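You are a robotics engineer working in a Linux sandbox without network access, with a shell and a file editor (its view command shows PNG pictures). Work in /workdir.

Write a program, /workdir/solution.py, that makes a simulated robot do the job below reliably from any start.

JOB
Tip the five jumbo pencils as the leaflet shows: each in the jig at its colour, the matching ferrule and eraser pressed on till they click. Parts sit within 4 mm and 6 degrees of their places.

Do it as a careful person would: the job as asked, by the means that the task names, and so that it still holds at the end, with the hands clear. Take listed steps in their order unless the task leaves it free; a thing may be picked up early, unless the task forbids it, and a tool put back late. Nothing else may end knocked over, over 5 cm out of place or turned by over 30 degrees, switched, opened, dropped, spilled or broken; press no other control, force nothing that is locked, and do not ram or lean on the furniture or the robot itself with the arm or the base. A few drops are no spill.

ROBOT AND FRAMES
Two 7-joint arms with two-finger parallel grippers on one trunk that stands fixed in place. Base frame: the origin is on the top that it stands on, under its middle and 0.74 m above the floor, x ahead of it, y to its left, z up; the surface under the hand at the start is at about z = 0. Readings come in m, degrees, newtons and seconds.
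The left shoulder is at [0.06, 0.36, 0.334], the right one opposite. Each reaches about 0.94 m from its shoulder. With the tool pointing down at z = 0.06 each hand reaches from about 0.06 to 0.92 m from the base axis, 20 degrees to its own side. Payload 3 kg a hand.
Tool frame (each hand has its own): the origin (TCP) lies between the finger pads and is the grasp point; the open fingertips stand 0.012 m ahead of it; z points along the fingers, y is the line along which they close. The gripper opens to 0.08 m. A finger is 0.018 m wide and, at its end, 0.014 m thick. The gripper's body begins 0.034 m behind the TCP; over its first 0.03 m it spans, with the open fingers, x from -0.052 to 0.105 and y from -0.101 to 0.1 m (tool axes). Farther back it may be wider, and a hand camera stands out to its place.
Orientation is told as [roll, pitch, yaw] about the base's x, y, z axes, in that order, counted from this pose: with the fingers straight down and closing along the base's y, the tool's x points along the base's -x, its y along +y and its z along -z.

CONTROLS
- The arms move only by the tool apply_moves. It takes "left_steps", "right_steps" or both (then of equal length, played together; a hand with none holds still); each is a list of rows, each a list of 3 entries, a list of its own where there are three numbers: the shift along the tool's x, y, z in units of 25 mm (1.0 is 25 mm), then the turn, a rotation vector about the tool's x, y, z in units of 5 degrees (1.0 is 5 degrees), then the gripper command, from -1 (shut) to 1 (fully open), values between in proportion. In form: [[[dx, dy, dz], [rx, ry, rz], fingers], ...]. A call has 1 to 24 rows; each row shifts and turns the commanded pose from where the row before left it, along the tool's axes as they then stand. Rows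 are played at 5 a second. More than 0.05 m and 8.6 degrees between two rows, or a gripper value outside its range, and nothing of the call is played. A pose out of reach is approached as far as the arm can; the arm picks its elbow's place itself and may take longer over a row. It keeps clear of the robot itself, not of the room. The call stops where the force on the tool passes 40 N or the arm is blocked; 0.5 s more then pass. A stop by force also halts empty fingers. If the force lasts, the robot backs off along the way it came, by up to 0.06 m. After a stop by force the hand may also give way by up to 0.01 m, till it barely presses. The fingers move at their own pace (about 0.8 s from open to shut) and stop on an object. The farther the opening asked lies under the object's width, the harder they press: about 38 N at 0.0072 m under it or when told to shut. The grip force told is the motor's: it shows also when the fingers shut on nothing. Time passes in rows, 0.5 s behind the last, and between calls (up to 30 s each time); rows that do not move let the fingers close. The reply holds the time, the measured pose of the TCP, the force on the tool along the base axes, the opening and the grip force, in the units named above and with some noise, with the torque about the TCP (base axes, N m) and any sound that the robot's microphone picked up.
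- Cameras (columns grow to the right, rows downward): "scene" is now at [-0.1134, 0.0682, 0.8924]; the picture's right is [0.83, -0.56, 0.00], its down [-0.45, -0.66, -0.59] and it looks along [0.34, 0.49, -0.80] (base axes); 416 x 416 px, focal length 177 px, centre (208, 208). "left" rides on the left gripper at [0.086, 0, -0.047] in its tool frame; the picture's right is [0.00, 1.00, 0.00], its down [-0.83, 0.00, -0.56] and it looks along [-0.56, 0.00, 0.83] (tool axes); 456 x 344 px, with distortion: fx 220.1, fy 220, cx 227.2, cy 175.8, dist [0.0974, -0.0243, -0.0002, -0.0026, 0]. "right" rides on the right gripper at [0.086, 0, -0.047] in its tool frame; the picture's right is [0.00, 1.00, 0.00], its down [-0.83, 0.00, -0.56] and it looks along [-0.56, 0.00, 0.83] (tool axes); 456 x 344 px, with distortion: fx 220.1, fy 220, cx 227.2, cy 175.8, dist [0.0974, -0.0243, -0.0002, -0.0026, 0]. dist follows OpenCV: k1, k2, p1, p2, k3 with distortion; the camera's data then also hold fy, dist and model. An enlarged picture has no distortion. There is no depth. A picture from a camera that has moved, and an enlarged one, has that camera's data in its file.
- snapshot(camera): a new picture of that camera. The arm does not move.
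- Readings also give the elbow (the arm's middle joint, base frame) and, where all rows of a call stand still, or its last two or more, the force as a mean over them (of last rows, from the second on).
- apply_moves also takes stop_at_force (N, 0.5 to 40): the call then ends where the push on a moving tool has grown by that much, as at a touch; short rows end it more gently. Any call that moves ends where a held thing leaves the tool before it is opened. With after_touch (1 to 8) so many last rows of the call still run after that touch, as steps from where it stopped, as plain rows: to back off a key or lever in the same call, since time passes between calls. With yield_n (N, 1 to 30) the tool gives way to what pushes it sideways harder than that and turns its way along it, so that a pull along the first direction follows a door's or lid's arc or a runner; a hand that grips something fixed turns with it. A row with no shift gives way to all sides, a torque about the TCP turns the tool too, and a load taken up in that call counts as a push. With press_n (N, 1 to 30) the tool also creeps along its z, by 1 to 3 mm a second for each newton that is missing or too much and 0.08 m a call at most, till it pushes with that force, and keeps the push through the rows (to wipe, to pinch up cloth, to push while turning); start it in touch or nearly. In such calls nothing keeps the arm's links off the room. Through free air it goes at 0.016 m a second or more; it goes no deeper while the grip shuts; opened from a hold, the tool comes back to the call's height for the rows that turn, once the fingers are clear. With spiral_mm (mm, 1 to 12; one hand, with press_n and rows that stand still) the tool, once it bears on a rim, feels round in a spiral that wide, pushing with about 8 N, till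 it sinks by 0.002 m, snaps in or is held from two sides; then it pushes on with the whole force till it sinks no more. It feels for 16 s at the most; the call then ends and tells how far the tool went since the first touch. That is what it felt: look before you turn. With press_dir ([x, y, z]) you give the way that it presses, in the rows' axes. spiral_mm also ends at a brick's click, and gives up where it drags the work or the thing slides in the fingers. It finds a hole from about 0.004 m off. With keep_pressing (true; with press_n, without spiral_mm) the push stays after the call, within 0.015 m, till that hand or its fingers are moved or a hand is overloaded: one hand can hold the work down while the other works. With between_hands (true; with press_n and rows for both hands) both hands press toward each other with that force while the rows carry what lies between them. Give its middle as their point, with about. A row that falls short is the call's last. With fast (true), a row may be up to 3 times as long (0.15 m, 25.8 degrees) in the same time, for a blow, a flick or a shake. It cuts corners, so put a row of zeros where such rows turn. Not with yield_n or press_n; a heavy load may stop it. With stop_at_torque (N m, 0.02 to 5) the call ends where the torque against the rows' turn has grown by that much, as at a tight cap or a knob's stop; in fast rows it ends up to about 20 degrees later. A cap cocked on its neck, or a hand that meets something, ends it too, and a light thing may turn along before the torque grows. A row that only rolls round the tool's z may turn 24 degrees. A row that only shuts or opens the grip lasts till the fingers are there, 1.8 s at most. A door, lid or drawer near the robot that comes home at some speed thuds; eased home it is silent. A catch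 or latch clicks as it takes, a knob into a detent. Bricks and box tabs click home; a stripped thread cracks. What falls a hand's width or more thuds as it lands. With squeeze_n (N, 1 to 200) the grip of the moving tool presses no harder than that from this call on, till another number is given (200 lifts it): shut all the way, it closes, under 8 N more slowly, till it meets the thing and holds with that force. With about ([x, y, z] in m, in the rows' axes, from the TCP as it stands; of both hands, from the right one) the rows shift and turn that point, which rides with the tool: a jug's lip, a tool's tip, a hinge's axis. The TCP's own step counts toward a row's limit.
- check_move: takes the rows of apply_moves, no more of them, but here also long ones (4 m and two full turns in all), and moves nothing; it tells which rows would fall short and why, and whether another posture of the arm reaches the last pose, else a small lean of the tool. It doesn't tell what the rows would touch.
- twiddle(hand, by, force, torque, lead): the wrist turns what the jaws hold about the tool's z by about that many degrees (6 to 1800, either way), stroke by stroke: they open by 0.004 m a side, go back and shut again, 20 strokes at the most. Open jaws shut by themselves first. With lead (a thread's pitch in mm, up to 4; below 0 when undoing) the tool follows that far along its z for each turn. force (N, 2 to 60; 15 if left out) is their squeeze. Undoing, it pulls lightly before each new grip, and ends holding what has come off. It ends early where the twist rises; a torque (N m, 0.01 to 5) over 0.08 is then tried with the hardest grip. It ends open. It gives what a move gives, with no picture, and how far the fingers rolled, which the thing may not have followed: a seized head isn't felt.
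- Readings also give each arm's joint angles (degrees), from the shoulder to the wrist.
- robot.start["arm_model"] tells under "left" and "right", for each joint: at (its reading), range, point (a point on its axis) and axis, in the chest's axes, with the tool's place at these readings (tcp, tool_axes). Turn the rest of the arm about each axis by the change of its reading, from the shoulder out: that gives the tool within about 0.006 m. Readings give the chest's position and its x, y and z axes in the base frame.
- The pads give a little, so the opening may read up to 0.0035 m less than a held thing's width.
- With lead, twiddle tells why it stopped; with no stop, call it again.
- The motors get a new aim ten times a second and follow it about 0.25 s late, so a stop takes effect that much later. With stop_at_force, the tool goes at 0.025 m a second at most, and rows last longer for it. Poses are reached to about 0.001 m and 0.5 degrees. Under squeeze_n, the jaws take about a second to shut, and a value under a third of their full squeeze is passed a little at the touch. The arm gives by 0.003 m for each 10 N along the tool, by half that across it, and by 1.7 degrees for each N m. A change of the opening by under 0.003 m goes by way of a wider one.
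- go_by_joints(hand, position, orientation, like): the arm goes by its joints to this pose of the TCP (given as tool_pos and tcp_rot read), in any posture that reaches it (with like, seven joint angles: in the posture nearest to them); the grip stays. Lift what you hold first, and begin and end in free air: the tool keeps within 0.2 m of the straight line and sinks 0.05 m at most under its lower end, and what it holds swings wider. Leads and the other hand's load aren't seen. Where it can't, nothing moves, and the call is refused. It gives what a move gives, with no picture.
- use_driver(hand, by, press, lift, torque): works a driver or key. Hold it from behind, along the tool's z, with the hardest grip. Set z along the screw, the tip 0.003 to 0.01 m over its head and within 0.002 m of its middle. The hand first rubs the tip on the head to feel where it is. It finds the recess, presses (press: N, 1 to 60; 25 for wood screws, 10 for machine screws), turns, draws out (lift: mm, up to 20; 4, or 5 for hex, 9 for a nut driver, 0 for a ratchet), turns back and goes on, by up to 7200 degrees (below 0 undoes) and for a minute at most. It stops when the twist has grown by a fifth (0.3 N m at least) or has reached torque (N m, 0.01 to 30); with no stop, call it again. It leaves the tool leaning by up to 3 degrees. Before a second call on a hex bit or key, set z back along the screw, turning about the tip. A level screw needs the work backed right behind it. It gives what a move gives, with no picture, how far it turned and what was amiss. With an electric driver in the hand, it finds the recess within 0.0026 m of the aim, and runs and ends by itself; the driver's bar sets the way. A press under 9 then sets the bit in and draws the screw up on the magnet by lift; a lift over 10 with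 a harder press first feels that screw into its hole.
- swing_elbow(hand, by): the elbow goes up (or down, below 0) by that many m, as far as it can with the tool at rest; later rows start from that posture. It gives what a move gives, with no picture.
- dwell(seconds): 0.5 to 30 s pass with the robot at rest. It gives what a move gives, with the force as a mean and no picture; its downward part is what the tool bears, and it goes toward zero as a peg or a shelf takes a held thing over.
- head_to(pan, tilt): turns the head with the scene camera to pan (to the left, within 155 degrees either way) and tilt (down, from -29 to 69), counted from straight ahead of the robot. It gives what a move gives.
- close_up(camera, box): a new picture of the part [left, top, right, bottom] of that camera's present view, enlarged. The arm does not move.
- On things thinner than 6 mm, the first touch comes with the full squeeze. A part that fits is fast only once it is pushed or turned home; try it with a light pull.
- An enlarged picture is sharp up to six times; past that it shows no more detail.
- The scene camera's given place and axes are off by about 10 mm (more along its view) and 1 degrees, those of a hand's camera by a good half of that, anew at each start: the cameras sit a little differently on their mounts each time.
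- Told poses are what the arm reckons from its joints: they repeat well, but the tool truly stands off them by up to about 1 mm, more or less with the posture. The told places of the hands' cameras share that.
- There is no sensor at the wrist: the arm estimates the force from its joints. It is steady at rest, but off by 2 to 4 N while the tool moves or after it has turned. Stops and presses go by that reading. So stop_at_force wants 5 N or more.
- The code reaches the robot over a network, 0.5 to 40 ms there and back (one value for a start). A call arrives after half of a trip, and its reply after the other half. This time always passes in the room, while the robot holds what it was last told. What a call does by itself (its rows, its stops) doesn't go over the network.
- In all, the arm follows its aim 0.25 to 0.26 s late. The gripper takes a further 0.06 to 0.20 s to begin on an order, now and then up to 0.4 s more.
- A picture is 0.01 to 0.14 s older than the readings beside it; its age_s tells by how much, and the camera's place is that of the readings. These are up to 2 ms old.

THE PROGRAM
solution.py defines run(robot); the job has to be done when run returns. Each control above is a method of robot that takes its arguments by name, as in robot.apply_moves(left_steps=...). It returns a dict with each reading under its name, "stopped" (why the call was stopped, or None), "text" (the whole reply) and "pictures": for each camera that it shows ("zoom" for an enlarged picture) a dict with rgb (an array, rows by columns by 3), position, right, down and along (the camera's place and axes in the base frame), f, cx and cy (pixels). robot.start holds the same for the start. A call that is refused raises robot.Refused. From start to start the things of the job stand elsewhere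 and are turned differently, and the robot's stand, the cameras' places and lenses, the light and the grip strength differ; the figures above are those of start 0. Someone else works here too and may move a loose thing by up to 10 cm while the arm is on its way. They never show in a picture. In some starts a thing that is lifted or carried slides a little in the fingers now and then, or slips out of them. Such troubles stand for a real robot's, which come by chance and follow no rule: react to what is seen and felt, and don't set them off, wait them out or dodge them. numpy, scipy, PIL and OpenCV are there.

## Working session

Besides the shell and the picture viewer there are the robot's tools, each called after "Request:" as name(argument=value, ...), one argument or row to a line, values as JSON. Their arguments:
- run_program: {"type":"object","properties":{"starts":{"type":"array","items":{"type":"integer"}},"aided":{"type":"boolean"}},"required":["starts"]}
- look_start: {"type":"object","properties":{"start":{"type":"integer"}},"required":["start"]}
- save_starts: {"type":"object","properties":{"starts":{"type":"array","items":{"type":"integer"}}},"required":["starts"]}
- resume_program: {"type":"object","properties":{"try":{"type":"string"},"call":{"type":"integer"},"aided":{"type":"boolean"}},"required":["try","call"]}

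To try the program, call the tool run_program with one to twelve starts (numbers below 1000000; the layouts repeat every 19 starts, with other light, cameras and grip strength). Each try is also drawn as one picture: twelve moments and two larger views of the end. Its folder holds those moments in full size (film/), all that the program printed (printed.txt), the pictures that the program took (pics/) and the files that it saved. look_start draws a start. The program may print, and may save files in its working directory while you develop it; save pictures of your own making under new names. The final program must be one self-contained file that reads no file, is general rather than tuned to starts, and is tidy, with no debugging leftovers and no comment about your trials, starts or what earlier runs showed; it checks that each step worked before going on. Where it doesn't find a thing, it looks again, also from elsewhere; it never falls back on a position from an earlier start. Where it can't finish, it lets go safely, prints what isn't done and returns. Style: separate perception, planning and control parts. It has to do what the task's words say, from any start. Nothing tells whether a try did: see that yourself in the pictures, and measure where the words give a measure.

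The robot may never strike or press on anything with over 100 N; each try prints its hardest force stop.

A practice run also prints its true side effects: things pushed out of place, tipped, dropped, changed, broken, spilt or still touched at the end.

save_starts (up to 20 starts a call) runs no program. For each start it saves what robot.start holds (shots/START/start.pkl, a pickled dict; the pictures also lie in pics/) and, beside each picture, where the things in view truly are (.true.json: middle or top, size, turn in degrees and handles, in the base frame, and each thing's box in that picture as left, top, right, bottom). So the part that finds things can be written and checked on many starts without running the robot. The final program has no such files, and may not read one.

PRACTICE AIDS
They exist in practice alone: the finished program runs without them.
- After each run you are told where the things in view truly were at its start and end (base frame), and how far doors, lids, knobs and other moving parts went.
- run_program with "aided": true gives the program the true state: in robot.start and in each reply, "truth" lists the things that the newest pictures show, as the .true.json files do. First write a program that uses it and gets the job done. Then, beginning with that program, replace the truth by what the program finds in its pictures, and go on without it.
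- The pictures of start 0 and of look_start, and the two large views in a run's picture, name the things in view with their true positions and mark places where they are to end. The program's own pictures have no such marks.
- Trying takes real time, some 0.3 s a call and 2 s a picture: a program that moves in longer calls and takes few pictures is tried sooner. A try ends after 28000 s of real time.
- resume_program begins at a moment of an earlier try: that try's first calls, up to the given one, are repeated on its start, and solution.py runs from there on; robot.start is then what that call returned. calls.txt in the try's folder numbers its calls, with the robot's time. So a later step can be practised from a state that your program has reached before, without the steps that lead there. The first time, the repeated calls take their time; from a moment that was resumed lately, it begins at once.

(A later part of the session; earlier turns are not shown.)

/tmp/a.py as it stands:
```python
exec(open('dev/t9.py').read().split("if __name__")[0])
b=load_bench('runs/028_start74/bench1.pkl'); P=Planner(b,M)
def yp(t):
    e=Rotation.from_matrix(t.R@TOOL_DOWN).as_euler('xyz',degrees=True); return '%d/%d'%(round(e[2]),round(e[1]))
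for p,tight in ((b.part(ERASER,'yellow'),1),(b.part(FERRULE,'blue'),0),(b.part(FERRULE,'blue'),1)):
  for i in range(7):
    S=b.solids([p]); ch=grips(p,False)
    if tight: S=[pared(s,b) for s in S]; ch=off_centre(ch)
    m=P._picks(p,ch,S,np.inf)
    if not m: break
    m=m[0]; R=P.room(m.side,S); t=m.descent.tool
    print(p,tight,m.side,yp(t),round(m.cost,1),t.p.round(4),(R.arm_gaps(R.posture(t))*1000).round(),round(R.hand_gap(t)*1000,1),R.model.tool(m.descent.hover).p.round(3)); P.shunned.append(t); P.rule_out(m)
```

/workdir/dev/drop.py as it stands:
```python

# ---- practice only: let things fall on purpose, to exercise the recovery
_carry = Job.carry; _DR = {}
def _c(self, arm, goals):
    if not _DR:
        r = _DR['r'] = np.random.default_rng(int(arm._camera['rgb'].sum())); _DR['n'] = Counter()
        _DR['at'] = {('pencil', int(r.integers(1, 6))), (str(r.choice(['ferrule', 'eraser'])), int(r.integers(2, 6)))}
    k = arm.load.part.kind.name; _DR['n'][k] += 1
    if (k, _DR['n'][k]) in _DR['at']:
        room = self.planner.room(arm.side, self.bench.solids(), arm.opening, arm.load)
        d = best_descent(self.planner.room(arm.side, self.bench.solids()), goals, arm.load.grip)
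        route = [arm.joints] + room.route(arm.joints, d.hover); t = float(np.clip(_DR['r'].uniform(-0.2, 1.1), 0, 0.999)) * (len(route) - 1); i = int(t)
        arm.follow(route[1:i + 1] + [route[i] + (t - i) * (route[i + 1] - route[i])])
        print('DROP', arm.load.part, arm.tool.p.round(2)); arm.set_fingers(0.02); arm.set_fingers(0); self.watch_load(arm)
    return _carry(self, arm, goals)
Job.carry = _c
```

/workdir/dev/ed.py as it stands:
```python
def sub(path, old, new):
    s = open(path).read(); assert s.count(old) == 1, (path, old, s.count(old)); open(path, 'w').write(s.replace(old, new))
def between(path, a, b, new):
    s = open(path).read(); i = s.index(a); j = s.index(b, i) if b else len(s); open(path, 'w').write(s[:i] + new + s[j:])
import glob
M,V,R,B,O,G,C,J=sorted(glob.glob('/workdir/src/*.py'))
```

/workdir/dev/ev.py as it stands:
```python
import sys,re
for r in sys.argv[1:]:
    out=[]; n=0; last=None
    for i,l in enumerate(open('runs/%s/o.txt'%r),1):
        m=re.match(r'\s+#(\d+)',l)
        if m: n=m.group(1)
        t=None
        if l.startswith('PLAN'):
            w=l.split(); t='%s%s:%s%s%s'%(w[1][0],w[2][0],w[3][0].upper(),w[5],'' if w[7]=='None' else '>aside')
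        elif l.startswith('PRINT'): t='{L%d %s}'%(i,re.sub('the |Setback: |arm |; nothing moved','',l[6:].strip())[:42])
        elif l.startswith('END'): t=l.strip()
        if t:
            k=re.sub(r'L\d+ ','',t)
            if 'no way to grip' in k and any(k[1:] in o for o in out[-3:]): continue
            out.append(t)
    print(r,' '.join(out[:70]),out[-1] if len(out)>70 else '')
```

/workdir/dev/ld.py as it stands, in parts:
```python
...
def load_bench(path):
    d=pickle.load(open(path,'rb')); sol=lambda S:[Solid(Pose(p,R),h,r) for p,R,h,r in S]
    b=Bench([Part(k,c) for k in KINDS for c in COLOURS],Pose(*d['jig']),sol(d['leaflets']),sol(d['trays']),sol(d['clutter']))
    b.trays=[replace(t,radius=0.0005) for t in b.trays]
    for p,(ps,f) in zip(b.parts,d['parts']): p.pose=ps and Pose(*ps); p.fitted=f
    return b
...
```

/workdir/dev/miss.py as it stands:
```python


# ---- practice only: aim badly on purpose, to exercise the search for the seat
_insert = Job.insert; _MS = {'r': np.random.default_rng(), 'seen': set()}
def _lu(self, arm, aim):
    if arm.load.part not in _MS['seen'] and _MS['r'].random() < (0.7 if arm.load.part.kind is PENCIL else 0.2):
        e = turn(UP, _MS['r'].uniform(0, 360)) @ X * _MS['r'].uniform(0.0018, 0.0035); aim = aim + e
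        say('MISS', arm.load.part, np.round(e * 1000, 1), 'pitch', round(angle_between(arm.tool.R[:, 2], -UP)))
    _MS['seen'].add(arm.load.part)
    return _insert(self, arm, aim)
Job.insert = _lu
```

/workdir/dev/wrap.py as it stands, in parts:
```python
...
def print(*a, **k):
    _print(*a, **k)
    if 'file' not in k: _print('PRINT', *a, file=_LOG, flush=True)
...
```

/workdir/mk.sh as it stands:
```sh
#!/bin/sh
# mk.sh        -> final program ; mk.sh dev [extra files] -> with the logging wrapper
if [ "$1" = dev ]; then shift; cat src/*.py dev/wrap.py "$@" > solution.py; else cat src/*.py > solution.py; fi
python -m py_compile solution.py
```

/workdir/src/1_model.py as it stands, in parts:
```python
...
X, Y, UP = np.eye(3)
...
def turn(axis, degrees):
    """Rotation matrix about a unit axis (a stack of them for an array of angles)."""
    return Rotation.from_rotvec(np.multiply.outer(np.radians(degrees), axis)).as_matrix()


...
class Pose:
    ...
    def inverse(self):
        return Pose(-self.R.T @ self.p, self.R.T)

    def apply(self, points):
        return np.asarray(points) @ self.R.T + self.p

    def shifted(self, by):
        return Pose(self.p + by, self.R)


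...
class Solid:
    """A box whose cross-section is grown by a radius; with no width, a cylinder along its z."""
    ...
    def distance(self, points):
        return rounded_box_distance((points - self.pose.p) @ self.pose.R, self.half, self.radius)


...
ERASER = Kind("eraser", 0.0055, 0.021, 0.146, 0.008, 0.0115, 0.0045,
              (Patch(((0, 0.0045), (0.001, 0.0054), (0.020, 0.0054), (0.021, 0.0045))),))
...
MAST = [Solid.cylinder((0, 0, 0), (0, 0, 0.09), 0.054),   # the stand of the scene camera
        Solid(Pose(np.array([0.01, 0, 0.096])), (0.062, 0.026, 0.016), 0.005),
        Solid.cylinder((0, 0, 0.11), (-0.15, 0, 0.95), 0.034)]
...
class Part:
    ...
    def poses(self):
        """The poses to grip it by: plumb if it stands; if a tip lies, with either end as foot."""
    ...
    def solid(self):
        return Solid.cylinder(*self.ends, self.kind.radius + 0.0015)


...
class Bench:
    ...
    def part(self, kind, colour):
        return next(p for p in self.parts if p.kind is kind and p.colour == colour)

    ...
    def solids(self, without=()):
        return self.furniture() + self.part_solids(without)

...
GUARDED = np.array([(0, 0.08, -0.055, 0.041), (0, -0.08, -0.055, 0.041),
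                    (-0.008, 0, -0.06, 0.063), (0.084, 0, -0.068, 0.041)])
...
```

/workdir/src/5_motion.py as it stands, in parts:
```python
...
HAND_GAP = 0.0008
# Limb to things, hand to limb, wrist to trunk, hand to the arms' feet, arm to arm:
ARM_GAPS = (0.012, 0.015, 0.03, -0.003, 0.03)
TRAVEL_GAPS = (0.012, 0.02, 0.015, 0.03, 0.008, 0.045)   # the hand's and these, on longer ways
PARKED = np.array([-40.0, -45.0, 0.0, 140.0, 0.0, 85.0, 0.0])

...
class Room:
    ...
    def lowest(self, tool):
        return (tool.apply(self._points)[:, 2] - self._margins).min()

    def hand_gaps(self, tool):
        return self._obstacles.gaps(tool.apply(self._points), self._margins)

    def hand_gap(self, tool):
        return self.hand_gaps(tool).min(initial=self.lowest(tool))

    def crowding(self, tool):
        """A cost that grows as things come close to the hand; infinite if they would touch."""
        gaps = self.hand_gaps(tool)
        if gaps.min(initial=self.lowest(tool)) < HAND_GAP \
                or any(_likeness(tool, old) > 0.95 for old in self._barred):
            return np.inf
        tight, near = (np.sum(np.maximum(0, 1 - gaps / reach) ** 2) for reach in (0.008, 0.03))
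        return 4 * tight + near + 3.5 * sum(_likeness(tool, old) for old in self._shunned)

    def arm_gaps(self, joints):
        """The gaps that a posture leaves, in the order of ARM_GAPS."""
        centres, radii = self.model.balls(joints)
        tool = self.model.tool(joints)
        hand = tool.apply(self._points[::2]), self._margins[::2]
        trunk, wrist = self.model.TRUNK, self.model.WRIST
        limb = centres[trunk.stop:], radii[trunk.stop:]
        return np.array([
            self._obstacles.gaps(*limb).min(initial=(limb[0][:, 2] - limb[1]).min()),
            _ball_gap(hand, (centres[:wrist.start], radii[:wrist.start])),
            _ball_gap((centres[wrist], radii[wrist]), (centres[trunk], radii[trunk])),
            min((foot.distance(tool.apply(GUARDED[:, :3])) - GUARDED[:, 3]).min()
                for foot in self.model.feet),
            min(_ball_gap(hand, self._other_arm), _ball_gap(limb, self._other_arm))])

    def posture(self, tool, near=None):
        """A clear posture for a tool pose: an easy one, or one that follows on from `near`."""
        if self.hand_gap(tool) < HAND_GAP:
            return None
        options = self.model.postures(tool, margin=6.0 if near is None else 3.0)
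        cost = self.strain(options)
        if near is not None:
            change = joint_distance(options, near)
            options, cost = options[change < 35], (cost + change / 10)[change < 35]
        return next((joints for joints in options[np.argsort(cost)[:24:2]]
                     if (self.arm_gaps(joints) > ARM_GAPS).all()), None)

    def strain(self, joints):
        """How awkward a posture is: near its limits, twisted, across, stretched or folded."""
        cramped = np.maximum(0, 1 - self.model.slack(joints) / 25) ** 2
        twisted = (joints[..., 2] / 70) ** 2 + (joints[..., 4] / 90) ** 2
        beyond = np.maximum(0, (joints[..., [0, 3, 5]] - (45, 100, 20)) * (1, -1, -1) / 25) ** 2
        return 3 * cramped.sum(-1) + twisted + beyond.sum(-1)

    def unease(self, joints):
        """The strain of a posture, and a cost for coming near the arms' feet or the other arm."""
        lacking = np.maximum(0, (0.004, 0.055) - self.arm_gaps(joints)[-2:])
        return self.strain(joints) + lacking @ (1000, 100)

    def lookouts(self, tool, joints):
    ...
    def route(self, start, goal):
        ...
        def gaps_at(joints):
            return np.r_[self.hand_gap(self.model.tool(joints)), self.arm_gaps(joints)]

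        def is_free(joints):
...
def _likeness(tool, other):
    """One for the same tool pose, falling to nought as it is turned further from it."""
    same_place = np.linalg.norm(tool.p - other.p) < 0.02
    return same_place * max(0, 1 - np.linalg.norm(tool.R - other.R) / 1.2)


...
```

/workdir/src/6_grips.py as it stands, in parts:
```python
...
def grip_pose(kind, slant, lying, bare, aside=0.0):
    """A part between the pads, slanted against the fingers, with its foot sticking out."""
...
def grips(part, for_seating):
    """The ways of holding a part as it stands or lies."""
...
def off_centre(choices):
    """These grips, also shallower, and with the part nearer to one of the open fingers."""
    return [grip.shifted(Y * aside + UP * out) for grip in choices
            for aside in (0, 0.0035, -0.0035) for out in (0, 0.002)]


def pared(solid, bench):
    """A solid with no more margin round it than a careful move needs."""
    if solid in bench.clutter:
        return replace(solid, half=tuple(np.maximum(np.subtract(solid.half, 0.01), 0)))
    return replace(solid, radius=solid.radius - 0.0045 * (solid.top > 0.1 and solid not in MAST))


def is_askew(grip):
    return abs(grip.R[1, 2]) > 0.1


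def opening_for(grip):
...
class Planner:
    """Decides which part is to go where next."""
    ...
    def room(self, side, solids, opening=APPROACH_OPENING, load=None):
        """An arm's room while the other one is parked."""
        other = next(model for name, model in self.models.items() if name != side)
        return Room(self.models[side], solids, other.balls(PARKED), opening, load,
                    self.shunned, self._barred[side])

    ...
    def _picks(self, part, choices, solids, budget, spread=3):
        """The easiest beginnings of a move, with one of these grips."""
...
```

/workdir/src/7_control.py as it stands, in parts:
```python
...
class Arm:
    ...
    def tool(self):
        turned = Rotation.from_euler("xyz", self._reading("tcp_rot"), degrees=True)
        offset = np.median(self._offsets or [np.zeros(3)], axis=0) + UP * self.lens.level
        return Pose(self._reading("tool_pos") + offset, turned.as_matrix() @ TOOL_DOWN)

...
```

```bash
cd /workdir && cat > /tmp/e.py <<'E'
exec(open('dev/ed.py').read())
between(G,'def off_centre(','def pared(','''def tight_grips(part):
    """More grips to fetch a part with: shallower ones, and ones with it nearer to one finger."""
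    kind = part.kind
    if part.upright and not part.inverted:
        choices = [grip_pose(kind, slant, False, bare, aside) for slant in range(-27, 56, 2)
                   for bare in (kind.bare, min(kind.bare + 0.004, kind.length - 0.007))
                   for aside in (0, 0.004)]
    else:
        choices = [grip.shifted(UP * out) for grip in grips(part, False) for out in (0, 0.002)]
    return [grip.shifted(Y * aside) for grip in choices for aside in (0, 0.0035, -0.0035)]


''')
between(G,'        solids, choices = self.bench.solids([part]), grips','        costs = self._rated_places','''        solids = self.bench.solids([part])
        if tight:
            slim = [pared(solid, self.bench) for solid in solids]
            picks = self._picks(part, tight_grips(part), slim, budget)
        else:
            picks = self._picks(part, grips(part, False), solids, budget)
''')
E
python /tmp/e.py && ./mk.sh && sed -i 's/ch=off_centre(ch)/ch=tight_grips(p)/; s/,(b.part(FERRULE,.blue.),0)//; s/range(7)/range(4)/' /tmp/a.py && time python /tmp/a.py; cat > /tmp/b.py <<'E'
exec(open('dev/t9.py').read().split("if __name__")[0])
b=load_bench('runs/028_start74/bench1.pkl'); P=Planner(b,M); p=b.part(ERASER,'yellow')
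names=['mast']*3+['wall']*4+['jig']*2+['leaf']*len(b.leaflets)+['tray']*len(b.trays)+['clutter']*len(b.clutter)+[str(q) for q in b.parts if q is not p]
S=[pared(s,b) for s in b.solids([p])]; R=P.room('right',S)
for yaw in (0,10):
 for sl in (51,53,55):
    t=Pose(p.poses[0].p,turn(UP,yaw))@grip_pose(ERASER,sl,False,ERASER.bare).inverse(); W=t.apply(R._points); D=np.array([s.distance(W)-R._margins for s in S]).min(1)
    print(yaw,sl,[(names[k],round(D[k]*1000,1)) for k in np.argsort(D)[:2]])
E
python /tmp/b.py
```

```text
Still running in the background as job /tmp/bash_jobs.1000/1cb88bc03542 (pid 16873).
```

```bash
cd /workdir && cat /tmp/bash_jobs.1000/1cb88bc03542/stdout; pkill -f /tmp/a.py; sleep 8; cat /tmp/bash_jobs.1000/1cb88bc03542/stdout
```

```text
0 51 [('red ferrule', np.float64(0.1)), ('clutter', np.float64(5.8))]
0 53 [('red ferrule', np.float64(-0.9)), ('clutter', np.float64(2.7))]
0 55 [('red ferrule', np.float64(-4.0)), ('clutter', np.float64(-0.6))]
10 51 [('clutter', np.float64(-1.4)), ('red ferrule', np.float64(1.4))]
10 53 [('clutter', np.float64(-3.8)), ('red ferrule', np.float64(-0.9))]
10 55 [('clutter', np.float64(-5.0)), ('red ferrule', np.float64(-4.0))]
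```

```bash
cd /workdir && cat > /tmp/e.py <<'E'
exec(open('dev/ed.py').read())
between(O,'# Limb to things','PARKED =','''FOOT_GAP = -0.002       # by the robot's own guard, which is generous
ARM_GAPS = (0.012, 0.015, 0.03, 0.03)   # limb to things, hand to limb, wrist to trunk, arm to arm
TRAVEL_GAPS = (0.012, 0.008, 0.02, 0.015, 0.03, 0.045)   # all these gaps, on longer ways
''')
sub(O,'''        tool = self.model.tool(joints)
        hand = tool.apply(self._points[::2]), self._margins[::2]
''','''        hand = self.model.tool(joints).apply(self._points[::2]), self._margins[::2]
''')
sub(O,'''            min((foot.distance(tool.apply(GUARDED[:, :3])) - GUARDED[:, 3]).min()
                for foot in self.model.feet),
''','')
sub(O,'''        """The strain of a posture, and a cost for coming near the arms' feet or the other arm."""
        lacking = np.maximum(0, (0.004, 0.055) - self.arm_gaps(joints)[-2:])
        return self.strain(joints) + lacking @ (1000, 100)
''','''        """The strain of a posture, and a cost for coming near the other arm."""
        return self.strain(joints) + 100 * max(0, 0.055 - self.arm_gaps(joints)[-1])
''')
between(O,'    def crowding(','    def arm_gaps','''    def foot_gap(self, tool):
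        centres = tool.apply(GUARDED[:, :3])
        return min((foot.distance(centres) - GUARDED[:, 3]).min() for foot in self.model.feet)

    def crowding(self, tool):
        """A cost that grows as things come close to the hand; infinite if they would touch."""
        foot_gap = self.foot_gap(tool)
        if foot_gap < FOOT_GAP or any(_likeness(tool, old) > 0.98 for old in self._barred):
            return np.inf
        gaps = self.hand_gaps(tool)
        if gaps.min(initial=self.lowest(tool)) < HAND_GAP:
            return np.inf
        tight, near = (np.sum(np.maximum(0, 1 - gaps / reach) ** 2) for reach in (0.008, 0.03))
        likeness = sum(_likeness(tool, old) for old in self._shunned)
        return 4 * tight + near + 1000 * max(0, 0.004 - foot_gap) + 3.5 * likeness

''')
sub(O,'''        if self.hand_gap(tool) < HAND_GAP:
            return None''','''        if self.hand_gap(tool) < HAND_GAP or self.foot_gap(tool) < FOOT_GAP:
            return None''')
sub(O,'''            return np.r_[self.hand_gap(self.model.tool(joints)), self.arm_gaps(joints)]
''','''            tool = self.model.tool(joints)
            return np.r_[self.hand_gap(tool), self.foot_gap(tool), self.arm_gaps(joints)]
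''')
between(G,'def pared(','def is_askew','''def pared(solid, bench):
    """A solid with no more margin round it than a careful move needs."""
    if solid in MAST:
        return solid
    if solid in bench.clutter:
        return replace(solid, half=tuple(np.maximum(np.subtract(solid.half, 0.01), 0)))
    return Solid(solid.pose, tuple(solid.half - UP * 0.002),
                 solid.radius - 0.0045 * (solid.top > 0.1))


''')
E
python /tmp/e.py && ./mk.sh && time timeout 500 python -u /tmp/a.py
```

```text
yellow eraser 1 right 0/53 10.2 [ 0.1827 -0.3771  0.0302] [ 20.  37. 116. 476.] 2.3 [ 0.183 -0.377  0.221]
yellow eraser 1 right 0/51 16.0 [ 0.1826 -0.3736  0.0306] [ 25.  33. 112. 471.] 2.0 [ 0.246 -0.381  0.221]
yellow eraser 1 right 10/51 19.5 [ 0.1832 -0.3765  0.0306] [ 32.  32. 105. 457.] 1.1 [ 0.247 -0.385  0.221]
yellow eraser 1 left 10/51 29.0 [ 0.1832 -0.3765  0.0306] [ 32.  55. 542.  32.] 1.1 [ 0.183 -0.377  0.101]
blue ferrule 1 right 80/55 5.2 [ 0.1586 -0.2793  0.0225] [ 37.  32.  87. 313.] 3.4 [ 0.208 -0.238  0.213]
blue ferrule 1 right 10/51 7.1 [ 0.166  -0.2809  0.0256] [ 52.  38.  94. 358.] 1.4 [ 0.166 -0.281  0.216]
blue ferrule 1 right 50/51 8.7 [ 0.1674 -0.2833  0.0256] [ 52.  40. 116. 337.] 1.4 [ 0.167 -0.283  0.216]
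blue ferrule 1 right 90/55 9.6 [ 0.1611 -0.2798  0.0265] [ 44.  31.  67. 320.] 7.4 [ 0.262 -0.2    0.217]
real	0m42.533s
user	0m42.141s
sys	0m0.084s
```

```bash
cd /workdir && ./mk.sh && (timeout 550 python dev/t8.py 64 & timeout 550 python dev/t8.py 21 68; wait) && ./mk.sh dev dev/miss.py dev/drop.py
```

```text
21 82s bf:L -90/-25 5.6->ASIDE[0.4  0.48], re:L 170/0 1.4->ASIDE[0.42 0.4 ], pe:R 170/0 0.7->ASIDE[ 0.46 -0.24], rp:R 150/-12 1.0, gp:R 10/12 0.5, bp:R 140/-12 1.8, pp:R 20/12 1.0, yp:L -30/54 5.7, rf:L -130/-12 3.3, yf:R 180/-12 2.3, gf:L -130/0 5.5, bf:L -150/-12 1.9, pf:L -20/-12 3.7, re:L -110/-25 2.1, ye:R -30/0 2.4, ge:R 60/46 5.7, be:R 180/-25 4.1, pe:R 130/-12 1.9
64 91s gf:R 150/-25 4.5->ASIDE[0.46 0.07], rf:L 170/0 13.3->ASIDE[0.44 0.77], yf:L -10/0 1.6->ASIDE[0.32 0.77], ge:L 180/-12 16.7->ASIDE[0.38 0.81], rp:L 10/25 3.1, yp:L 110/51 4.6, gp:L 40/38 2.7, bp:L 40/25 4.3, pp:L 10/25 2.3, rf:L 20/25 3.2, yf:L -30/25 4.4, gf:R 170/-25 4.0, bf:R 100/-12 5.8, pf:L -60/46 5.7, re:L -140/25 3.7, ye:L -50/46 4.7, ge:L -30/38 4.0, be:R 90/-25 5.4, pe:R 150/-25 2.6
68 54s bf:L -90/-25 6.4->ASIDE[0.38 0.48], rp:R 180/-12 0.8, yp:R 150/-25 3.3, gp:R 120/-12 0.6, bp:R 150/0 1.0, pp:R -30/12 0.9, rf:L 40/25 3.2, yf:R 0/-12 3.6, gf:L 90/-12 4.3, bf:L 40/12 1.8, pf:L 0/-12 2.1, re:R 40/38 4.7, ye:L 20/0 2.3, ge:R -30/0 1.8, be:L -90/-12 1.7, pe:R 170/-25 3.1
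```

Request:
run_program(
  starts=[74,34,75,57,58,62,70,68],
  aided=true,
)

```text
start 74: the program ran to its end; ended at 1315 s after 1191 calls; force stops 0; side effects: none; picture: runs/030_start74/film.png
truly, at the start (base frame, m): jumbo pencil middle [0.383, 0.213, 0.077], turned -96.0 degrees; jumbo pencil middle [0.258, 0.226, 0.077], turned -71.0 degrees; jumbo pencil middle [0.425, 0.208, 0.077], turned -46.0 degrees; jumbo pencil middle [0.299, 0.221, 0.077], turned -21.0 degrees; jumbo pencil middle [0.341, 0.217, 0.077], turned 4.0 degrees; leaflet middle [0.587, 0.077, 0.133], turned -92.0 degrees; jumbo pencil block middle [0.341, 0.217, 0.016], turned -96.0 degrees; rusty cutter middle [0.39, -0.42, 0.021], turned -90.0 degrees; tip board middle [0.305, -0.255, 0.006], turned -90.0 degrees; rusty cutter middle [0.39, -0.48, 0.021], turned -90.0 degrees; leaflet middle [0.609, -0.62, 0.133], turned -90.0 degrees
truly, at the end (base frame, m): jumbo pencil middle [0.304, 0.066, 0.075], turned -126.0 degrees; jumbo pencil middle [0.306, 0.019, 0.075], turned -12.0 degrees; jumbo pencil middle [0.305, -0.03, 0.075], turned 50.0 degrees; jumbo pencil middle [0.305, -0.078, 0.075], turned -145.0 degrees; jumbo pencil middle [0.305, -0.126, 0.075], turned -20.0 degrees; eraser plug middle [0.179, -0.374, 0.011], turned -150.0 degrees; new cutter middle [0.27, -0.48, 0.033], turned -90.0 degrees; new cutter middle [0.27, -0.42, 0.033], turned -90.0 degrees; rusty cutter middle [0.39, -0.48, 0.021], turned -90.0 degrees; cutter board middle [0.27, -0.45, 0.012], turned -90.0 degrees; rusty cutter middle [0.39, -0.42, 0.021], turned -90.0 degrees; tip board middle [0.305, -0.255, 0.006], turned -90.0 degrees; leaflet middle [0.609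, -0.62, 0.133], turned -90.0 degrees; bell housing middle [0.4, -0.77, 0.034], turned -90.0 degrees
Setback: the right arm does not reach down
Setback: the right arm does not reach down
Setback: the right arm does not reach down
Trying again: the yellow pencil did not go home
DROP green pencil [0.43 0.21 0.31]
Setback: the green pencil slipped out
Setback: the right arm does not reach down
Setback: the right arm does not reach down
Trying again: the blue pencil did not go home
Trying again: the purple pencil did not go home
DROP green ferrule [ 0.2  -0.17  0.21]
Setback: the green ferrule slipped out
Trying again: the blue ferrule did not go home
Setback: there is no way to grip the yellow eraser
Setback: there is no way to grip the yellow eraser
CRASH ^^^^^^^^^^^^^^^^^^^^^^^^^
  File "solution.py", line 2172, in _la
    if _LAST['looks'] > 8 or max(self.setbacks.values(), default=0) > 3: raise RuntimeError('dev abort')
                                                                         ^^^^^^^^^^^^^^^^^^^^^^^^^^^^^^^
RuntimeError: dev abort

start 34: the program ran to its end; ended at 1084 s after 1017 calls; force stops 0; side effects: none; picture: runs/030_start34/film.png
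truly, at the start (base frame, m): jumbo pencil middle [0.136, 0.166, 0.077], turned -34.0 degrees; jumbo pencil middle [0.172, 0.188, 0.077], turned 16.0 degrees; jumbo pencil middle [0.209, 0.209, 0.077], turned 41.0 degrees; leaflet middle [0.564, 0.14, 0.133], turned -89.0 degrees; tip board middle [0.255, -0.205, 0.006], turned -90.0 degrees
truly, at the end (base frame, m): jumbo pencil middle [0.255, 0.116, 0.075], turned -100.0 degrees; jumbo pencil middle [0.255, 0.067, 0.075], turned -20.0 degrees; jumbo pencil middle [0.256, 0.019, 0.075], turned -41.0 degrees; jumbo pencil middle [0.255, -0.076, 0.075], turned 120.0 degrees; eraser plug middle [0.323, -0.026, 0.011], turned 88.0 degrees; ferrule middle [0.266, -0.313, 0.009], turned -72.0 degrees; eraser plug middle [0.365, -0.055, 0.011], turned 178.0 degrees; eraser plug middle [0.132, 0.001, 0.011], turned -52.0 degrees; eraser plug middle [0.379, -0.091, 0.011], turned -90.0 degrees; eraser plug middle [0.419, -0.261, 0.011], turned -128.0 degrees; new cutter middle [0.22, -0.43, 0.033], turned -90.0 degrees; new cutter middle [0.22, -0.37, 0.033], turned -90.0 degrees; rusty cutter middle [0.34, -0.43, 0.021], turned -90.0 degrees; rusty cutter middle [0.34, -0.37, 0.021], turned -90.0 degrees; cutter board middle [0.22, -0.4, 0.012], turned -90.0 degrees; leaflet middle [0.559, -0.57, 0.133], turned -90.0 degrees
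Setback: the left arm fell short
DROP blue pencil [0.17 0.19 0.31]
Setback: the blue pencil slipped out
DROP green ferrule [0.46 0.52 0.21]
Setback: the green ferrule slipped out
Setback: there is no way to grip the yellow ferrule
Setback: there is no way to grip the yellow ferrule
CRASH ^^^^^^^^^^^^^^^^^^^^^^^^^
  File "solution.py", line 2172, in _la
    if _LAST['looks'] > 8 or max(self.setbacks.values(), default=0) > 3: raise RuntimeError('dev abort')
                                                                         ^^^^^^^^^^^^^^^^^^^^^^^^^^^^^^^
RuntimeError: dev abort

start 75: the program ran to its end; ended at 1500 s after 1485 calls; force stops 0; side effects: pt pencil purple is still touched; picture: runs/030_start75/film.png
truly, at the start (base frame, m): jumbo pencil middle [0.4, 0.147, 0.077], turned -107.0 degrees; jumbo pencil middle [0.28, 0.184, 0.077], turned -82.0 degrees; jumbo pencil middle [0.441, 0.134, 0.077], turned -57.0 degrees; jumbo pencil middle [0.32, 0.172, 0.077], turned -32.0 degrees; jumbo pencil middle [0.36, 0.159, 0.077], turned -7.0 degrees; ferrule middle [0.441, -0.135, 0.009], turned -148.0 degrees; leaflet middle [0.605, 0.027, 0.133], turned -88.0 degrees; jumbo pencil block middle [0.36, 0.159, 0.016], turned -107.0 degrees; tip board middle [0.405, -0.298, 0.006], turned -89.0 degrees; leaflet middle [0.609, -0.67, 0.133], turned -90.0 degrees
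truly, at the end (base frame, m): jumbo pencil middle [0.305, 0.016, 0.075], turned 160.0 degrees; jumbo pencil middle [0.304, -0.032, 0.075], turned -62.0 degrees; jumbo pencil middle [0.277, -0.171, 0.127], turned 91.0 degrees; eraser plug middle [0.257, -0.304, 0.011], turned -129.0 degrees; ferrule middle [0.305, -0.128, 0.145], turned 178.0 degrees; eraser plug middle [0.422, -0.455, 0.011], turned 150.0 degrees; ferrule middle [0.277, -0.171, 0.057], turned -157.0 degrees; tip board middle [0.405, -0.298, 0.006], turned -89.0 degrees; new cutter middle [0.27, -0.47, 0.033], turned -90.0 degrees; rusty cutter middle [0.39, -0.47, 0.021], turned -90.0 degrees; cutter board middle [0.27, -0.5, 0.012], turned -90.0 degrees; jumbo pencil block middle [0.36, 0.159, 0.016], turned -107.0 degrees; leaflet middle [0.605, 0.027, 0.133], turned -88.0 degrees; new cutter middle [0.27, -0.53, 0.033], turned -90.0 degrees; rusty cutter middle [0.39, -0.53, 0.021], turned -90.0 degrees
DROP red pencil [0.4  0.14 0.31]
Setback: the red pencil slipped out
Setback: there is no way to grip the red pencil
Setback: there is no way to grip the green ferrule
Trying again: the purple pencil is not where it was
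Trying again: the purple pencil is not where it was
Trying again: the purple pencil is not where it was
Trying again: the purple ferrule did not go home
Trying again: the purple pencil is not where it was
Setback: the purple pencil is not where it was
Setback: the purple ferrule has not been found
Trying again: the purple pencil is not where it was
Trying again: the purple pencil is not where it was
Trying again: the purple pencil is not where it was
Trying again: the purple pencil is not where it was
Trying again: the purple pencil is not where it was
Setback: the purple pencil is not where it was
CRASH ^^^^^^^^^^^^^^^^^^^^^^^^^
  File "solution.py", line 2172, in _la
    if _LAST['looks'] > 8 or max(self.setbacks.values(), default=0) > 3: raise RuntimeError('dev abort')
                                                                         ^^^^^^^^^^^^^^^^^^^^^^^^^^^^^^^
RuntimeError: dev abort

start 57: the program ran to its end; ended at 712 s after 744 calls; force stops 0; side effects: none; picture: runs/030_start57/film.png
truly, at the start (base frame, m): jumbo pencil middle [0.213, 0.697, 0.077], turned -83.0 degrees; jumbo pencil middle [0.088, 0.681, 0.077], turned -58.0 degrees; jumbo pencil middle [0.255, 0.702, 0.077], turned -33.0 degrees; jumbo pencil middle [0.13, 0.686, 0.077], turned -8.0 degrees; jumbo pencil middle [0.171, 0.692, 0.077], turned 17.0 degrees; ferrule middle [0.376, 0.428, 0.009], turned -179.0 degrees; eraser plug middle [0.428, 0.467, 0.011], turned -176.0 degrees; eraser plug middle [0.225, 0.453, 0.011], turned 116.0 degrees; jumbo pencil block middle [0.171, 0.692, 0.016], turned -83.0 degrees; leaflet middle [0.609, -0.12, 0.133], turned -90.0 degrees; rusty cutter middle [0.39, 0.08, 0.021], turned -90.0 degrees; rusty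 cutter middle [0.39, 0.02, 0.021], turned -90.0 degrees; new cutter middle [0.27, 0.08, 0.033], turned -90.0 degrees; new cutter middle [0.27, 0.02, 0.033], turned -90.0 degrees; cutter board middle [0.27, 0.05, 0.012], turned -90.0 degrees
truly, at the end (base frame, m): jumbo pencil middle [0.305, 0.566, 0.075], turned -103.0 degrees; jumbo pencil middle [0.305, 0.518, 0.075], turned 122.0 degrees; jumbo pencil middle [0.269, 0.68, 0.101], turned -29.0 degrees; jumbo pencil middle [0.306, 0.422, 0.075], turned -129.0 degrees; jumbo pencil middle [0.305, 0.374, 0.075], turned -7.0 degrees; ferrule middle [0.376, 0.428, 0.009], turned -179.0 degrees; eraser plug middle [0.428, 0.467, 0.011], turned -176.0 degrees; eraser plug middle [0.34, 0.793, 0.011], turned 106.0 degrees; ferrule middle [0.131, 0.239, 0.009], turned 88.0 degrees; eraser plug middle [0.179, 0.128, 0.011], turned 51.0 degrees; ferrule middle [0.328, 0.175, 0.007], turned 179.0 degrees; eraser plug middle [0.324, 0.15, 0.011], turned -66.0 degrees; bell housing middle [0.4, -0.27, 0.034], turned -90.0 degrees; new cutter middle [0.27, 0.02, 0.033], turned -90.0 degrees; rusty cutter middle [0.39, 0.02, 0.021], turned -90.0 degrees; scrap tray middle [0.27, -0.365, 0.015], turned -90.0 degrees
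DROP green pencil [0.27 0.68 0.32]
Setback: the green pencil slipped out
Trying again: the blue pencil did not go home
Setback: the green pencil has not been found
Setback: the green pencil has not been found
CRASH ^^^^^^^^^^^^^^^^^^^^^^^^^
  File "solution.py", line 2172, in _la
    if _LAST['looks'] > 8 or max(self.setbacks.values(), default=0) > 3: raise RuntimeError('dev abort')
                                                                         ^^^^^^^^^^^^^^^^^^^^^^^^^^^^^^^
RuntimeError: dev abort

start 58: the program ran to its end; ended at 1520 s after 1434 calls; force stops 0; side effects: none; picture: runs/030_start58/film.png
truly, at the start (base frame, m): jumbo pencil middle [0.379, 0.249, 0.077], turned -81.0 degrees; jumbo pencil middle [0.255, 0.23, 0.077], turned -56.0 degrees; jumbo pencil middle [0.421, 0.255, 0.077], turned -31.0 degrees; jumbo pencil middle [0.296, 0.236, 0.077], turned -6.0 degrees; jumbo pencil middle [0.338, 0.243, 0.077], turned 19.0 degrees; eraser plug middle [0.441, -0.241, 0.011], turned 57.0 degrees; leaflet middle [0.61, 0.077, 0.133], turned -88.0 degrees; tip board middle [0.305, -0.205, 0.006], turned -90.0 degrees; jumbo pencil block middle [0.338, 0.243, 0.016], turned -81.0 degrees
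truly, at the end (base frame, m): new cutter middle [0.27, -0.43, 0.033], turned -90.0 degrees
DROP purple pencil [0.32 0.   0.33]
Setback: the purple pencil slipped out
Trying again: the purple pencil did not go home
Trying again: the purple pencil did not go home
Trying again: there is no room to put the purple pencil down
Trying again: there is no room to put the purple pencil down
Trying again: there is no room to put the purple pencil down
Setback: there is no room to put the purple pencil down
Trying again: the yellow ferrule did not go home
DROP yellow ferrule [0.31 0.07 0.21]
Setback: the yellow ferrule slipped out
All five pencils stand in the jig with their ferrules and erasers clicked on.

start 62: the program ran to its end; ended at 1236 s after 1246 calls; force stops 0; side effects: none; picture: runs/030_start62/film.png
truly, at the start (base frame, m): jumbo pencil middle [0.201, 0.196, 0.077], turned -43.0 degrees; leaflet middle [0.584, 0.057, 0.133], turned -89.0 degrees; tip board middle [0.298, -0.291, 0.006], turned -71.0 degrees; jumbo pencil block middle [0.279, 0.227, 0.016], turned -68.0 degrees; leaflet middle [0.609, -0.62, 0.133], turned -90.0 degrees; cutter board middle [0.27, -0.45, 0.012], turned -90.0 degrees
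truly, at the end (base frame, m): jumbo pencil middle [0.305, -0.031, 0.075], turned -70.0 degrees; jumbo pencil middle [0.31, -0.059, 0.042], turned 132.0 degrees; jumbo pencil middle [0.304, -0.126, 0.075], turned 20.0 degrees; ferrule middle [0.411, -0.144, 0.009], turned 51.0 degrees; eraser plug middle [0.177, -0.139, 0.011], turned 28.0 degrees; eraser plug middle [0.142, -0.251, 0.011], turned -47.0 degrees; new cutter middle [0.27, -0.48, 0.033], turned -90.0 degrees; new cutter middle [0.27, -0.42, 0.033], turned -90.0 degrees; rusty cutter middle [0.39, -0.48, 0.021], turned -90.0 degrees; cutter board middle [0.27, -0.45, 0.012], turned -90.0 degrees; rusty cutter middle [0.39, -0.42, 0.021], turned -90.0 degrees; bell housing middle [0.4, -0.77, 0.034], turned -90.0 degrees; leaflet middle [0.609, -0.62, 0.133], turned -90.0 degrees; tip board middle [0.298, -0.291, 0.006], turned -71.0 degrees
DROP green pencil [0.34 0.16 0.32]
Setback: the green pencil slipped out
Trying again: the blue pencil did not go home
Trying again: the blue pencil did not go home
Trying again: the blue pencil did not go home
Trying again: the blue pencil did not go home
Trying again: the blue pencil did not go home
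Setback: the blue pencil did not go home
Setback: the blue pencil is not where it was
Setback: the right arm stopped: stopped in row 9 (right hand): the held thing left the tool; the commanded pose is now the measured one
Setback: the right arm stopped: stopped in row 7 (right hand): the held thing left the tool; the commanded pose is now the measured one
Setback: the left arm stopped: stopped (left hand): the held thing left the tool; the commanded pose is now the measured one
Setback: there is no way to grip the blue pencil
CRASH ^^^^^^^^^^^^^^^^^^^^^^^^^
  File "solution.py", line 2172, in _la
    if _LAST['looks'] > 8 or max(self.setbacks.values(), default=0) > 3: raise RuntimeError('dev abort')
                                                                         ^^^^^^^^^^^^^^^^^^^^^^^^^^^^^^^
RuntimeError: dev abort

start 70: the program ran to its end; ended at 1801 s after 1599 calls; force stops 0; side effects: none; picture: runs/030_start70/film.png
truly, at the start (base frame, m): jumbo pencil middle [0.255, 0.26, 0.077], turned -60.0 degrees; jumbo pencil middle [0.145, 0.197, 0.077], turned -35.0 degrees; jumbo pencil middle [0.291, 0.281, 0.077], turned -10.0 degrees; jumbo pencil middle [0.182, 0.218, 0.077], turned 15.0 degrees; jumbo pencil middle [0.218, 0.239, 0.077], turned 40.0 degrees; eraser plug middle [0.462, -0.129, 0.011], turned -49.0 degrees; leaflet middle [0.506, 0.144, 0.133], turned -84.0 degrees; jumbo pencil block middle [0.218, 0.239, 0.016], turned -60.0 degrees; tip board middle [0.305, -0.205, 0.006], turned -90.0 degrees
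truly, at the end (base frame, m): new cutter middle [0.27, -0.43, 0.033], turned -90.0 degrees
DROP yellow pencil [0.27 0.11 0.31]
Setback: the yellow pencil slipped out
Trying again: the purple pencil did not go home
Trying again: the red ferrule did not go home
Setback: the yellow ferrule is not where it was
DROP yellow eraser [ 0.25 -0.06  0.19]
Setback: the yellow eraser slipped out
Trying again: the yellow eraser did not go home
All five pencils stand in the jig with their ferrules and erasers clicked on.

start 68: the program ran to its end; ended at 1363 s after 1304 calls; force stops 0; side effects: none; picture: runs/030_start68/film.png
truly, at the start (base frame, m): jumbo pencil middle [0.33, 0.224, 0.077], turned -88.0 degrees; jumbo pencil middle [0.204, 0.22, 0.077], turned -63.0 degrees; jumbo pencil middle [0.372, 0.226, 0.077], turned -38.0 degrees; jumbo pencil middle [0.246, 0.221, 0.077], turned -13.0 degrees; jumbo pencil middle [0.288, 0.223, 0.077], turned 12.0 degrees; ferrule middle [0.492, -0.282, 0.009], turned 152.0 degrees; eraser plug middle [0.425, -0.131, 0.011], turned 130.0 degrees; eraser plug middle [0.427, 0.104, 0.011], turned -120.0 degrees; ferrule middle [0.461, -0.174, 0.009], turned 62.0 degrees; leaflet middle [0.603, -0.019, 0.133], turned -92.0 degrees; jumbo pencil block middle [0.288, 0.223, 0.016], turned -88.0 degrees; tip board middle [0.305, -0.205, 0.006], turned -90.0 degrees; rusty cutter middle [0.39, -0.43, 0.021], turned -90.0 degrees; leaflet middle [0.609, -0.57, 0.133], turned -90.0 degrees; cutter board middle [0.27, -0.4, 0.012], turned -90.0 degrees
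truly, at the end (base frame, m): eraser plug middle [0.306, 0.019, 0.156], turned -39.0 degrees; new cutter middle [0.27, -0.43, 0.033], turned -90.0 degrees
DROP red pencil [0.32 0.18 0.32]
Setback: the red pencil slipped out
DROP red ferrule [ 0.31 -0.02  0.21]
Setback: the red ferrule slipped out
Setback: there is no way to grip the purple ferrule
All five pencils stand in the jig with their ferrules and erasers clicked on.
```

```bash
cd /workdir; python dev/ev.py 030_start{74,34,75,57,58,62,70,68}; ./mk.sh; rm -f pics/m.png; python - <<'E'
import cv2,numpy as np
ims=[cv2.imread('runs/030_start%d/film.png'%s)[600:] for s in (34,75,57,62)]
ims=[np.hstack([i[:,120:520],i[:,695:1225]]) for i in ims]
cv2.imwrite('pics/m.png',np.vstack([np.hstack(ims[:2]),np.hstack(ims[2:])]))
E
```

```text
030_start74 bf:R9.5>aside {L126 right does not reach down} bf:R12.8>aside {L133 right does not reach down} ye:R17.4>aside {L141 right does not reach down} rp:L0.9 yp:R0.9 {L212 Trying again: yellow pencil did not go hom} gp:L0.6 {L255 DROP green pencil [0.43 0.21 0.31]} {L260 green pencil slipped out} bf:R16.9>aside {L302 right does not reach down} bf:R22.0>aside {L309 right does not reach down} bf:R9.4>aside bp:R0.8 {L375 Trying again: blue pencil did not go home} pp:R1.2 {L424 Trying again: purple pencil did not go hom} gp:R0.6 rf:R5.3 yf:L3.4 gf:L3.8 {L575 DROP green ferrule [ 0.2  -0.17  0.21]} {L580 green ferrule slipped out} pf:L5.2 gf:L3.4 bf:R1.8 {L732 Trying again: blue ferrule did not go home} re:L4.1 ge:L2.0 be:L2.1 pe:L2.6 {L904 there is no way to grip yellow eraser} {L957 CRASH ^^^^^^^^^^^^^^^^^^^^^^^^^} END real 2457 cpu 281 sim 1314.1 
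030_start34 gf:L2.8>aside pe:L19.8>aside {L141 left fell short} pe:R6.7>aside rp:R1.3 yp:R2.4 gp:R0.7 bp:L4.2 {L306 DROP blue pencil [0.17 0.19 0.31]} {L311 blue pencil slipped out} pp:R1.2 bp:R2.1 rf:L3.9 gf:R5.2 gf:L5.5>aside {L538 DROP green ferrule [0.46 0.52 0.21]} {L543 green ferrule slipped out} bf:R4.4 pf:L4.3 gf:L5.8 {L696 there is no way to grip yellow ferrule} {L745 CRASH ^^^^^^^^^^^^^^^^^^^^^^^^^} END real 2192 cpu 328 sim 1083.2 
030_start75 bf:L4.1>aside rp:R0.6 {L161 DROP red pencil [0.4  0.14 0.31]} {L166 red pencil slipped out} yp:R0.8 gp:L0.5 bp:R1.5 pp:L0.7 {L349 there is no way to grip red pencil} rp:L4.0 rf:L3.4 yf:L1.9 bf:L2.0 pf:L5.2 {L584 there is no way to grip green ferrule} pf:L2.9>aside pf:L8.8 {L676 Trying again: purple pencil is not where i} {L684 Trying again: purple pencil is not where i} {L692 Trying again: purple pencil is not where i} {L707 Trying again: purple ferrule did not go ho} {L716 Trying again: purple pencil is not where i} {L735 purple pencil is not where it was} pp:R5.8>aside pp:R3.9 gf:L5.3 {L896 purple ferrule has not been found} pf:L3.0 {L970 Trying again: purple pencil is not where i} {L979 Trying again: purple pencil is not where i} {L987 Trying again: purple pencil is not where i} {L996 Trying again: purple pencil is not where i} {L1005 Trying again: purple pencil is not where i} {L1014 purple pencil is not where it was} {L1033 CRASH ^^^^^^^^^^^^^^^^^^^^^^^^^} END real 2973 cpu 393 sim 1499.7 
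030_start57 gf:L4.7>aside re:L6.0>aside rf:L6.5>aside ge:L4.8>aside rp:L1.7 yp:L3.1 gp:L2.8 {L326 DROP green pencil [0.27 0.68 0.32]} {L331 green pencil slipped out} bp:L2.7 {L393 Trying again: blue pencil did not go home} pp:L2.7 {L442 green pencil has not been found} {L476 green pencil has not been found} {L495 CRASH ^^^^^^^^^^^^^^^^^^^^^^^^^} END real 1526 cpu 216 sim 711.8 
030_start58 ye:L2.2>aside rp:R1.3 yp:R0.9 gp:L0.6 bp:R0.8 pp:R0.9 {L307 DROP purple pencil [0.32 0.   0.33]} {L312 purple pencil slipped out} yf:L1.1>aside pp:L7.7 {L411 Trying again: purple pencil did not go hom} {L425 Trying again: purple pencil did not go hom} {L428 Trying again: there is no room to put purp} {L431 Trying again: there is no room to put purp} {L434 Trying again: there is no room to put purp} {L437 there is no room to put purple pencil down} pp:L4.2 rf:L5.6 yf:L2.0 {L601 Trying again: yellow ferrule did not go ho} {L606 DROP yellow ferrule [0.31 0.07 0.21]} {L611 yellow ferrule slipped out} gf:L2.0 bf:L2.3 pf:L4.7 yf:L8.3>aside yf:L5.4 re:R2.0 ye:L3.9 ge:L3.9 be:R1.7 pe:L2.4 {L1075 All five pencils stand in jig with their f} END real 2889 cpu 311 sim 1519.6 
030_start62 gf:L2.7>aside pf:L5.0>aside rp:R1.0 yp:R3.8 gp:R0.7 {L263 DROP green pencil [0.34 0.16 0.32]} {L268 green pencil slipped out} bp:R1.1 {L339 Trying again: blue pencil did not go home} {L352 Trying again: blue pencil did not go home} {L365 Trying again: blue pencil did not go home} {L379 Trying again: blue pencil did not go home} {L393 Trying again: blue pencil did not go home} {L405 blue pencil did not go home} {L422 blue pencil is not where it was} gp:R0.7 {L482 right stopped: stopped in row 9 (right han} pp:R0.8 {L545 right stopped: stopped in row 7 (right han} pp:R0.8 gp:R4.7 bp:R2.8>aside bp:L5.2 {L715 left stopped: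 stopped (left hand): held th} {L750 there is no way to grip blue pencil} {L769 CRASH ^^^^^^^^^^^^^^^^^^^^^^^^^} END real 2626 cpu 390 sim 1235.3 
030_start70 gf:L3.8>aside rp:R2.5 yp:R4.1 {L196 DROP yellow pencil [0.27 0.11 0.31]} {L201 yellow pencil slipped out} gp:R0.7 bp:L4.6 pp:R1.9 {L348 Trying again: purple pencil did not go hom} yp:R1.7 rf:R6.3 {L437 Trying again: red ferrule did not go home} yf:L3.2 {L473 yellow ferrule is not where it was} gf:L3.7 gf:L10.1>aside gf:L4.1 bf:L2.8 pf:L2.6 yf:L5.3>aside yf:L2.3 re:R2.7 ye:L5.5 {L846 DROP yellow eraser [ 0.25 -0.06  0.19]} {L851 yellow eraser slipped out} be:L2.2 pe:L2.3 ge:L3.7>aside ge:L1.7 ye:L5.7>aside ye:L4.5 {L1107 Trying again: yellow eraser did not go hom} ye:R4.7>aside ye:R1.0>aside ye:R5.9>aside ye:R7.3 {L1315 All five pencils stand in jig with their f} END real 3289 cpu 320 sim 1800.6 
030_start68 bf:L6.1>aside rp:R0.8 {L163 DROP red pencil [0.32 0.18 0.32]} {L168 red pencil slipped out} yp:R3.7 gp:R0.6 bp:R1.0 pp:R1.0 rp:R0.7 rf:L3.7 {L398 DROP red ferrule [ 0.31 -0.02  0.21]} {L403 red ferrule slipped out} gf:L4.4 bf:L1.9 rf:L7.9>aside yf:R4.5 rf:L5.0 {L637 there is no way to grip purple ferrule} pf:L2.1 re:R4.6 ye:L2.2 ge:R1.6 be:L1.7 pe:R3.1 {L958 All five pencils stand in jig with their f} END real 2497 cpu 268 sim 1362.5 
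```

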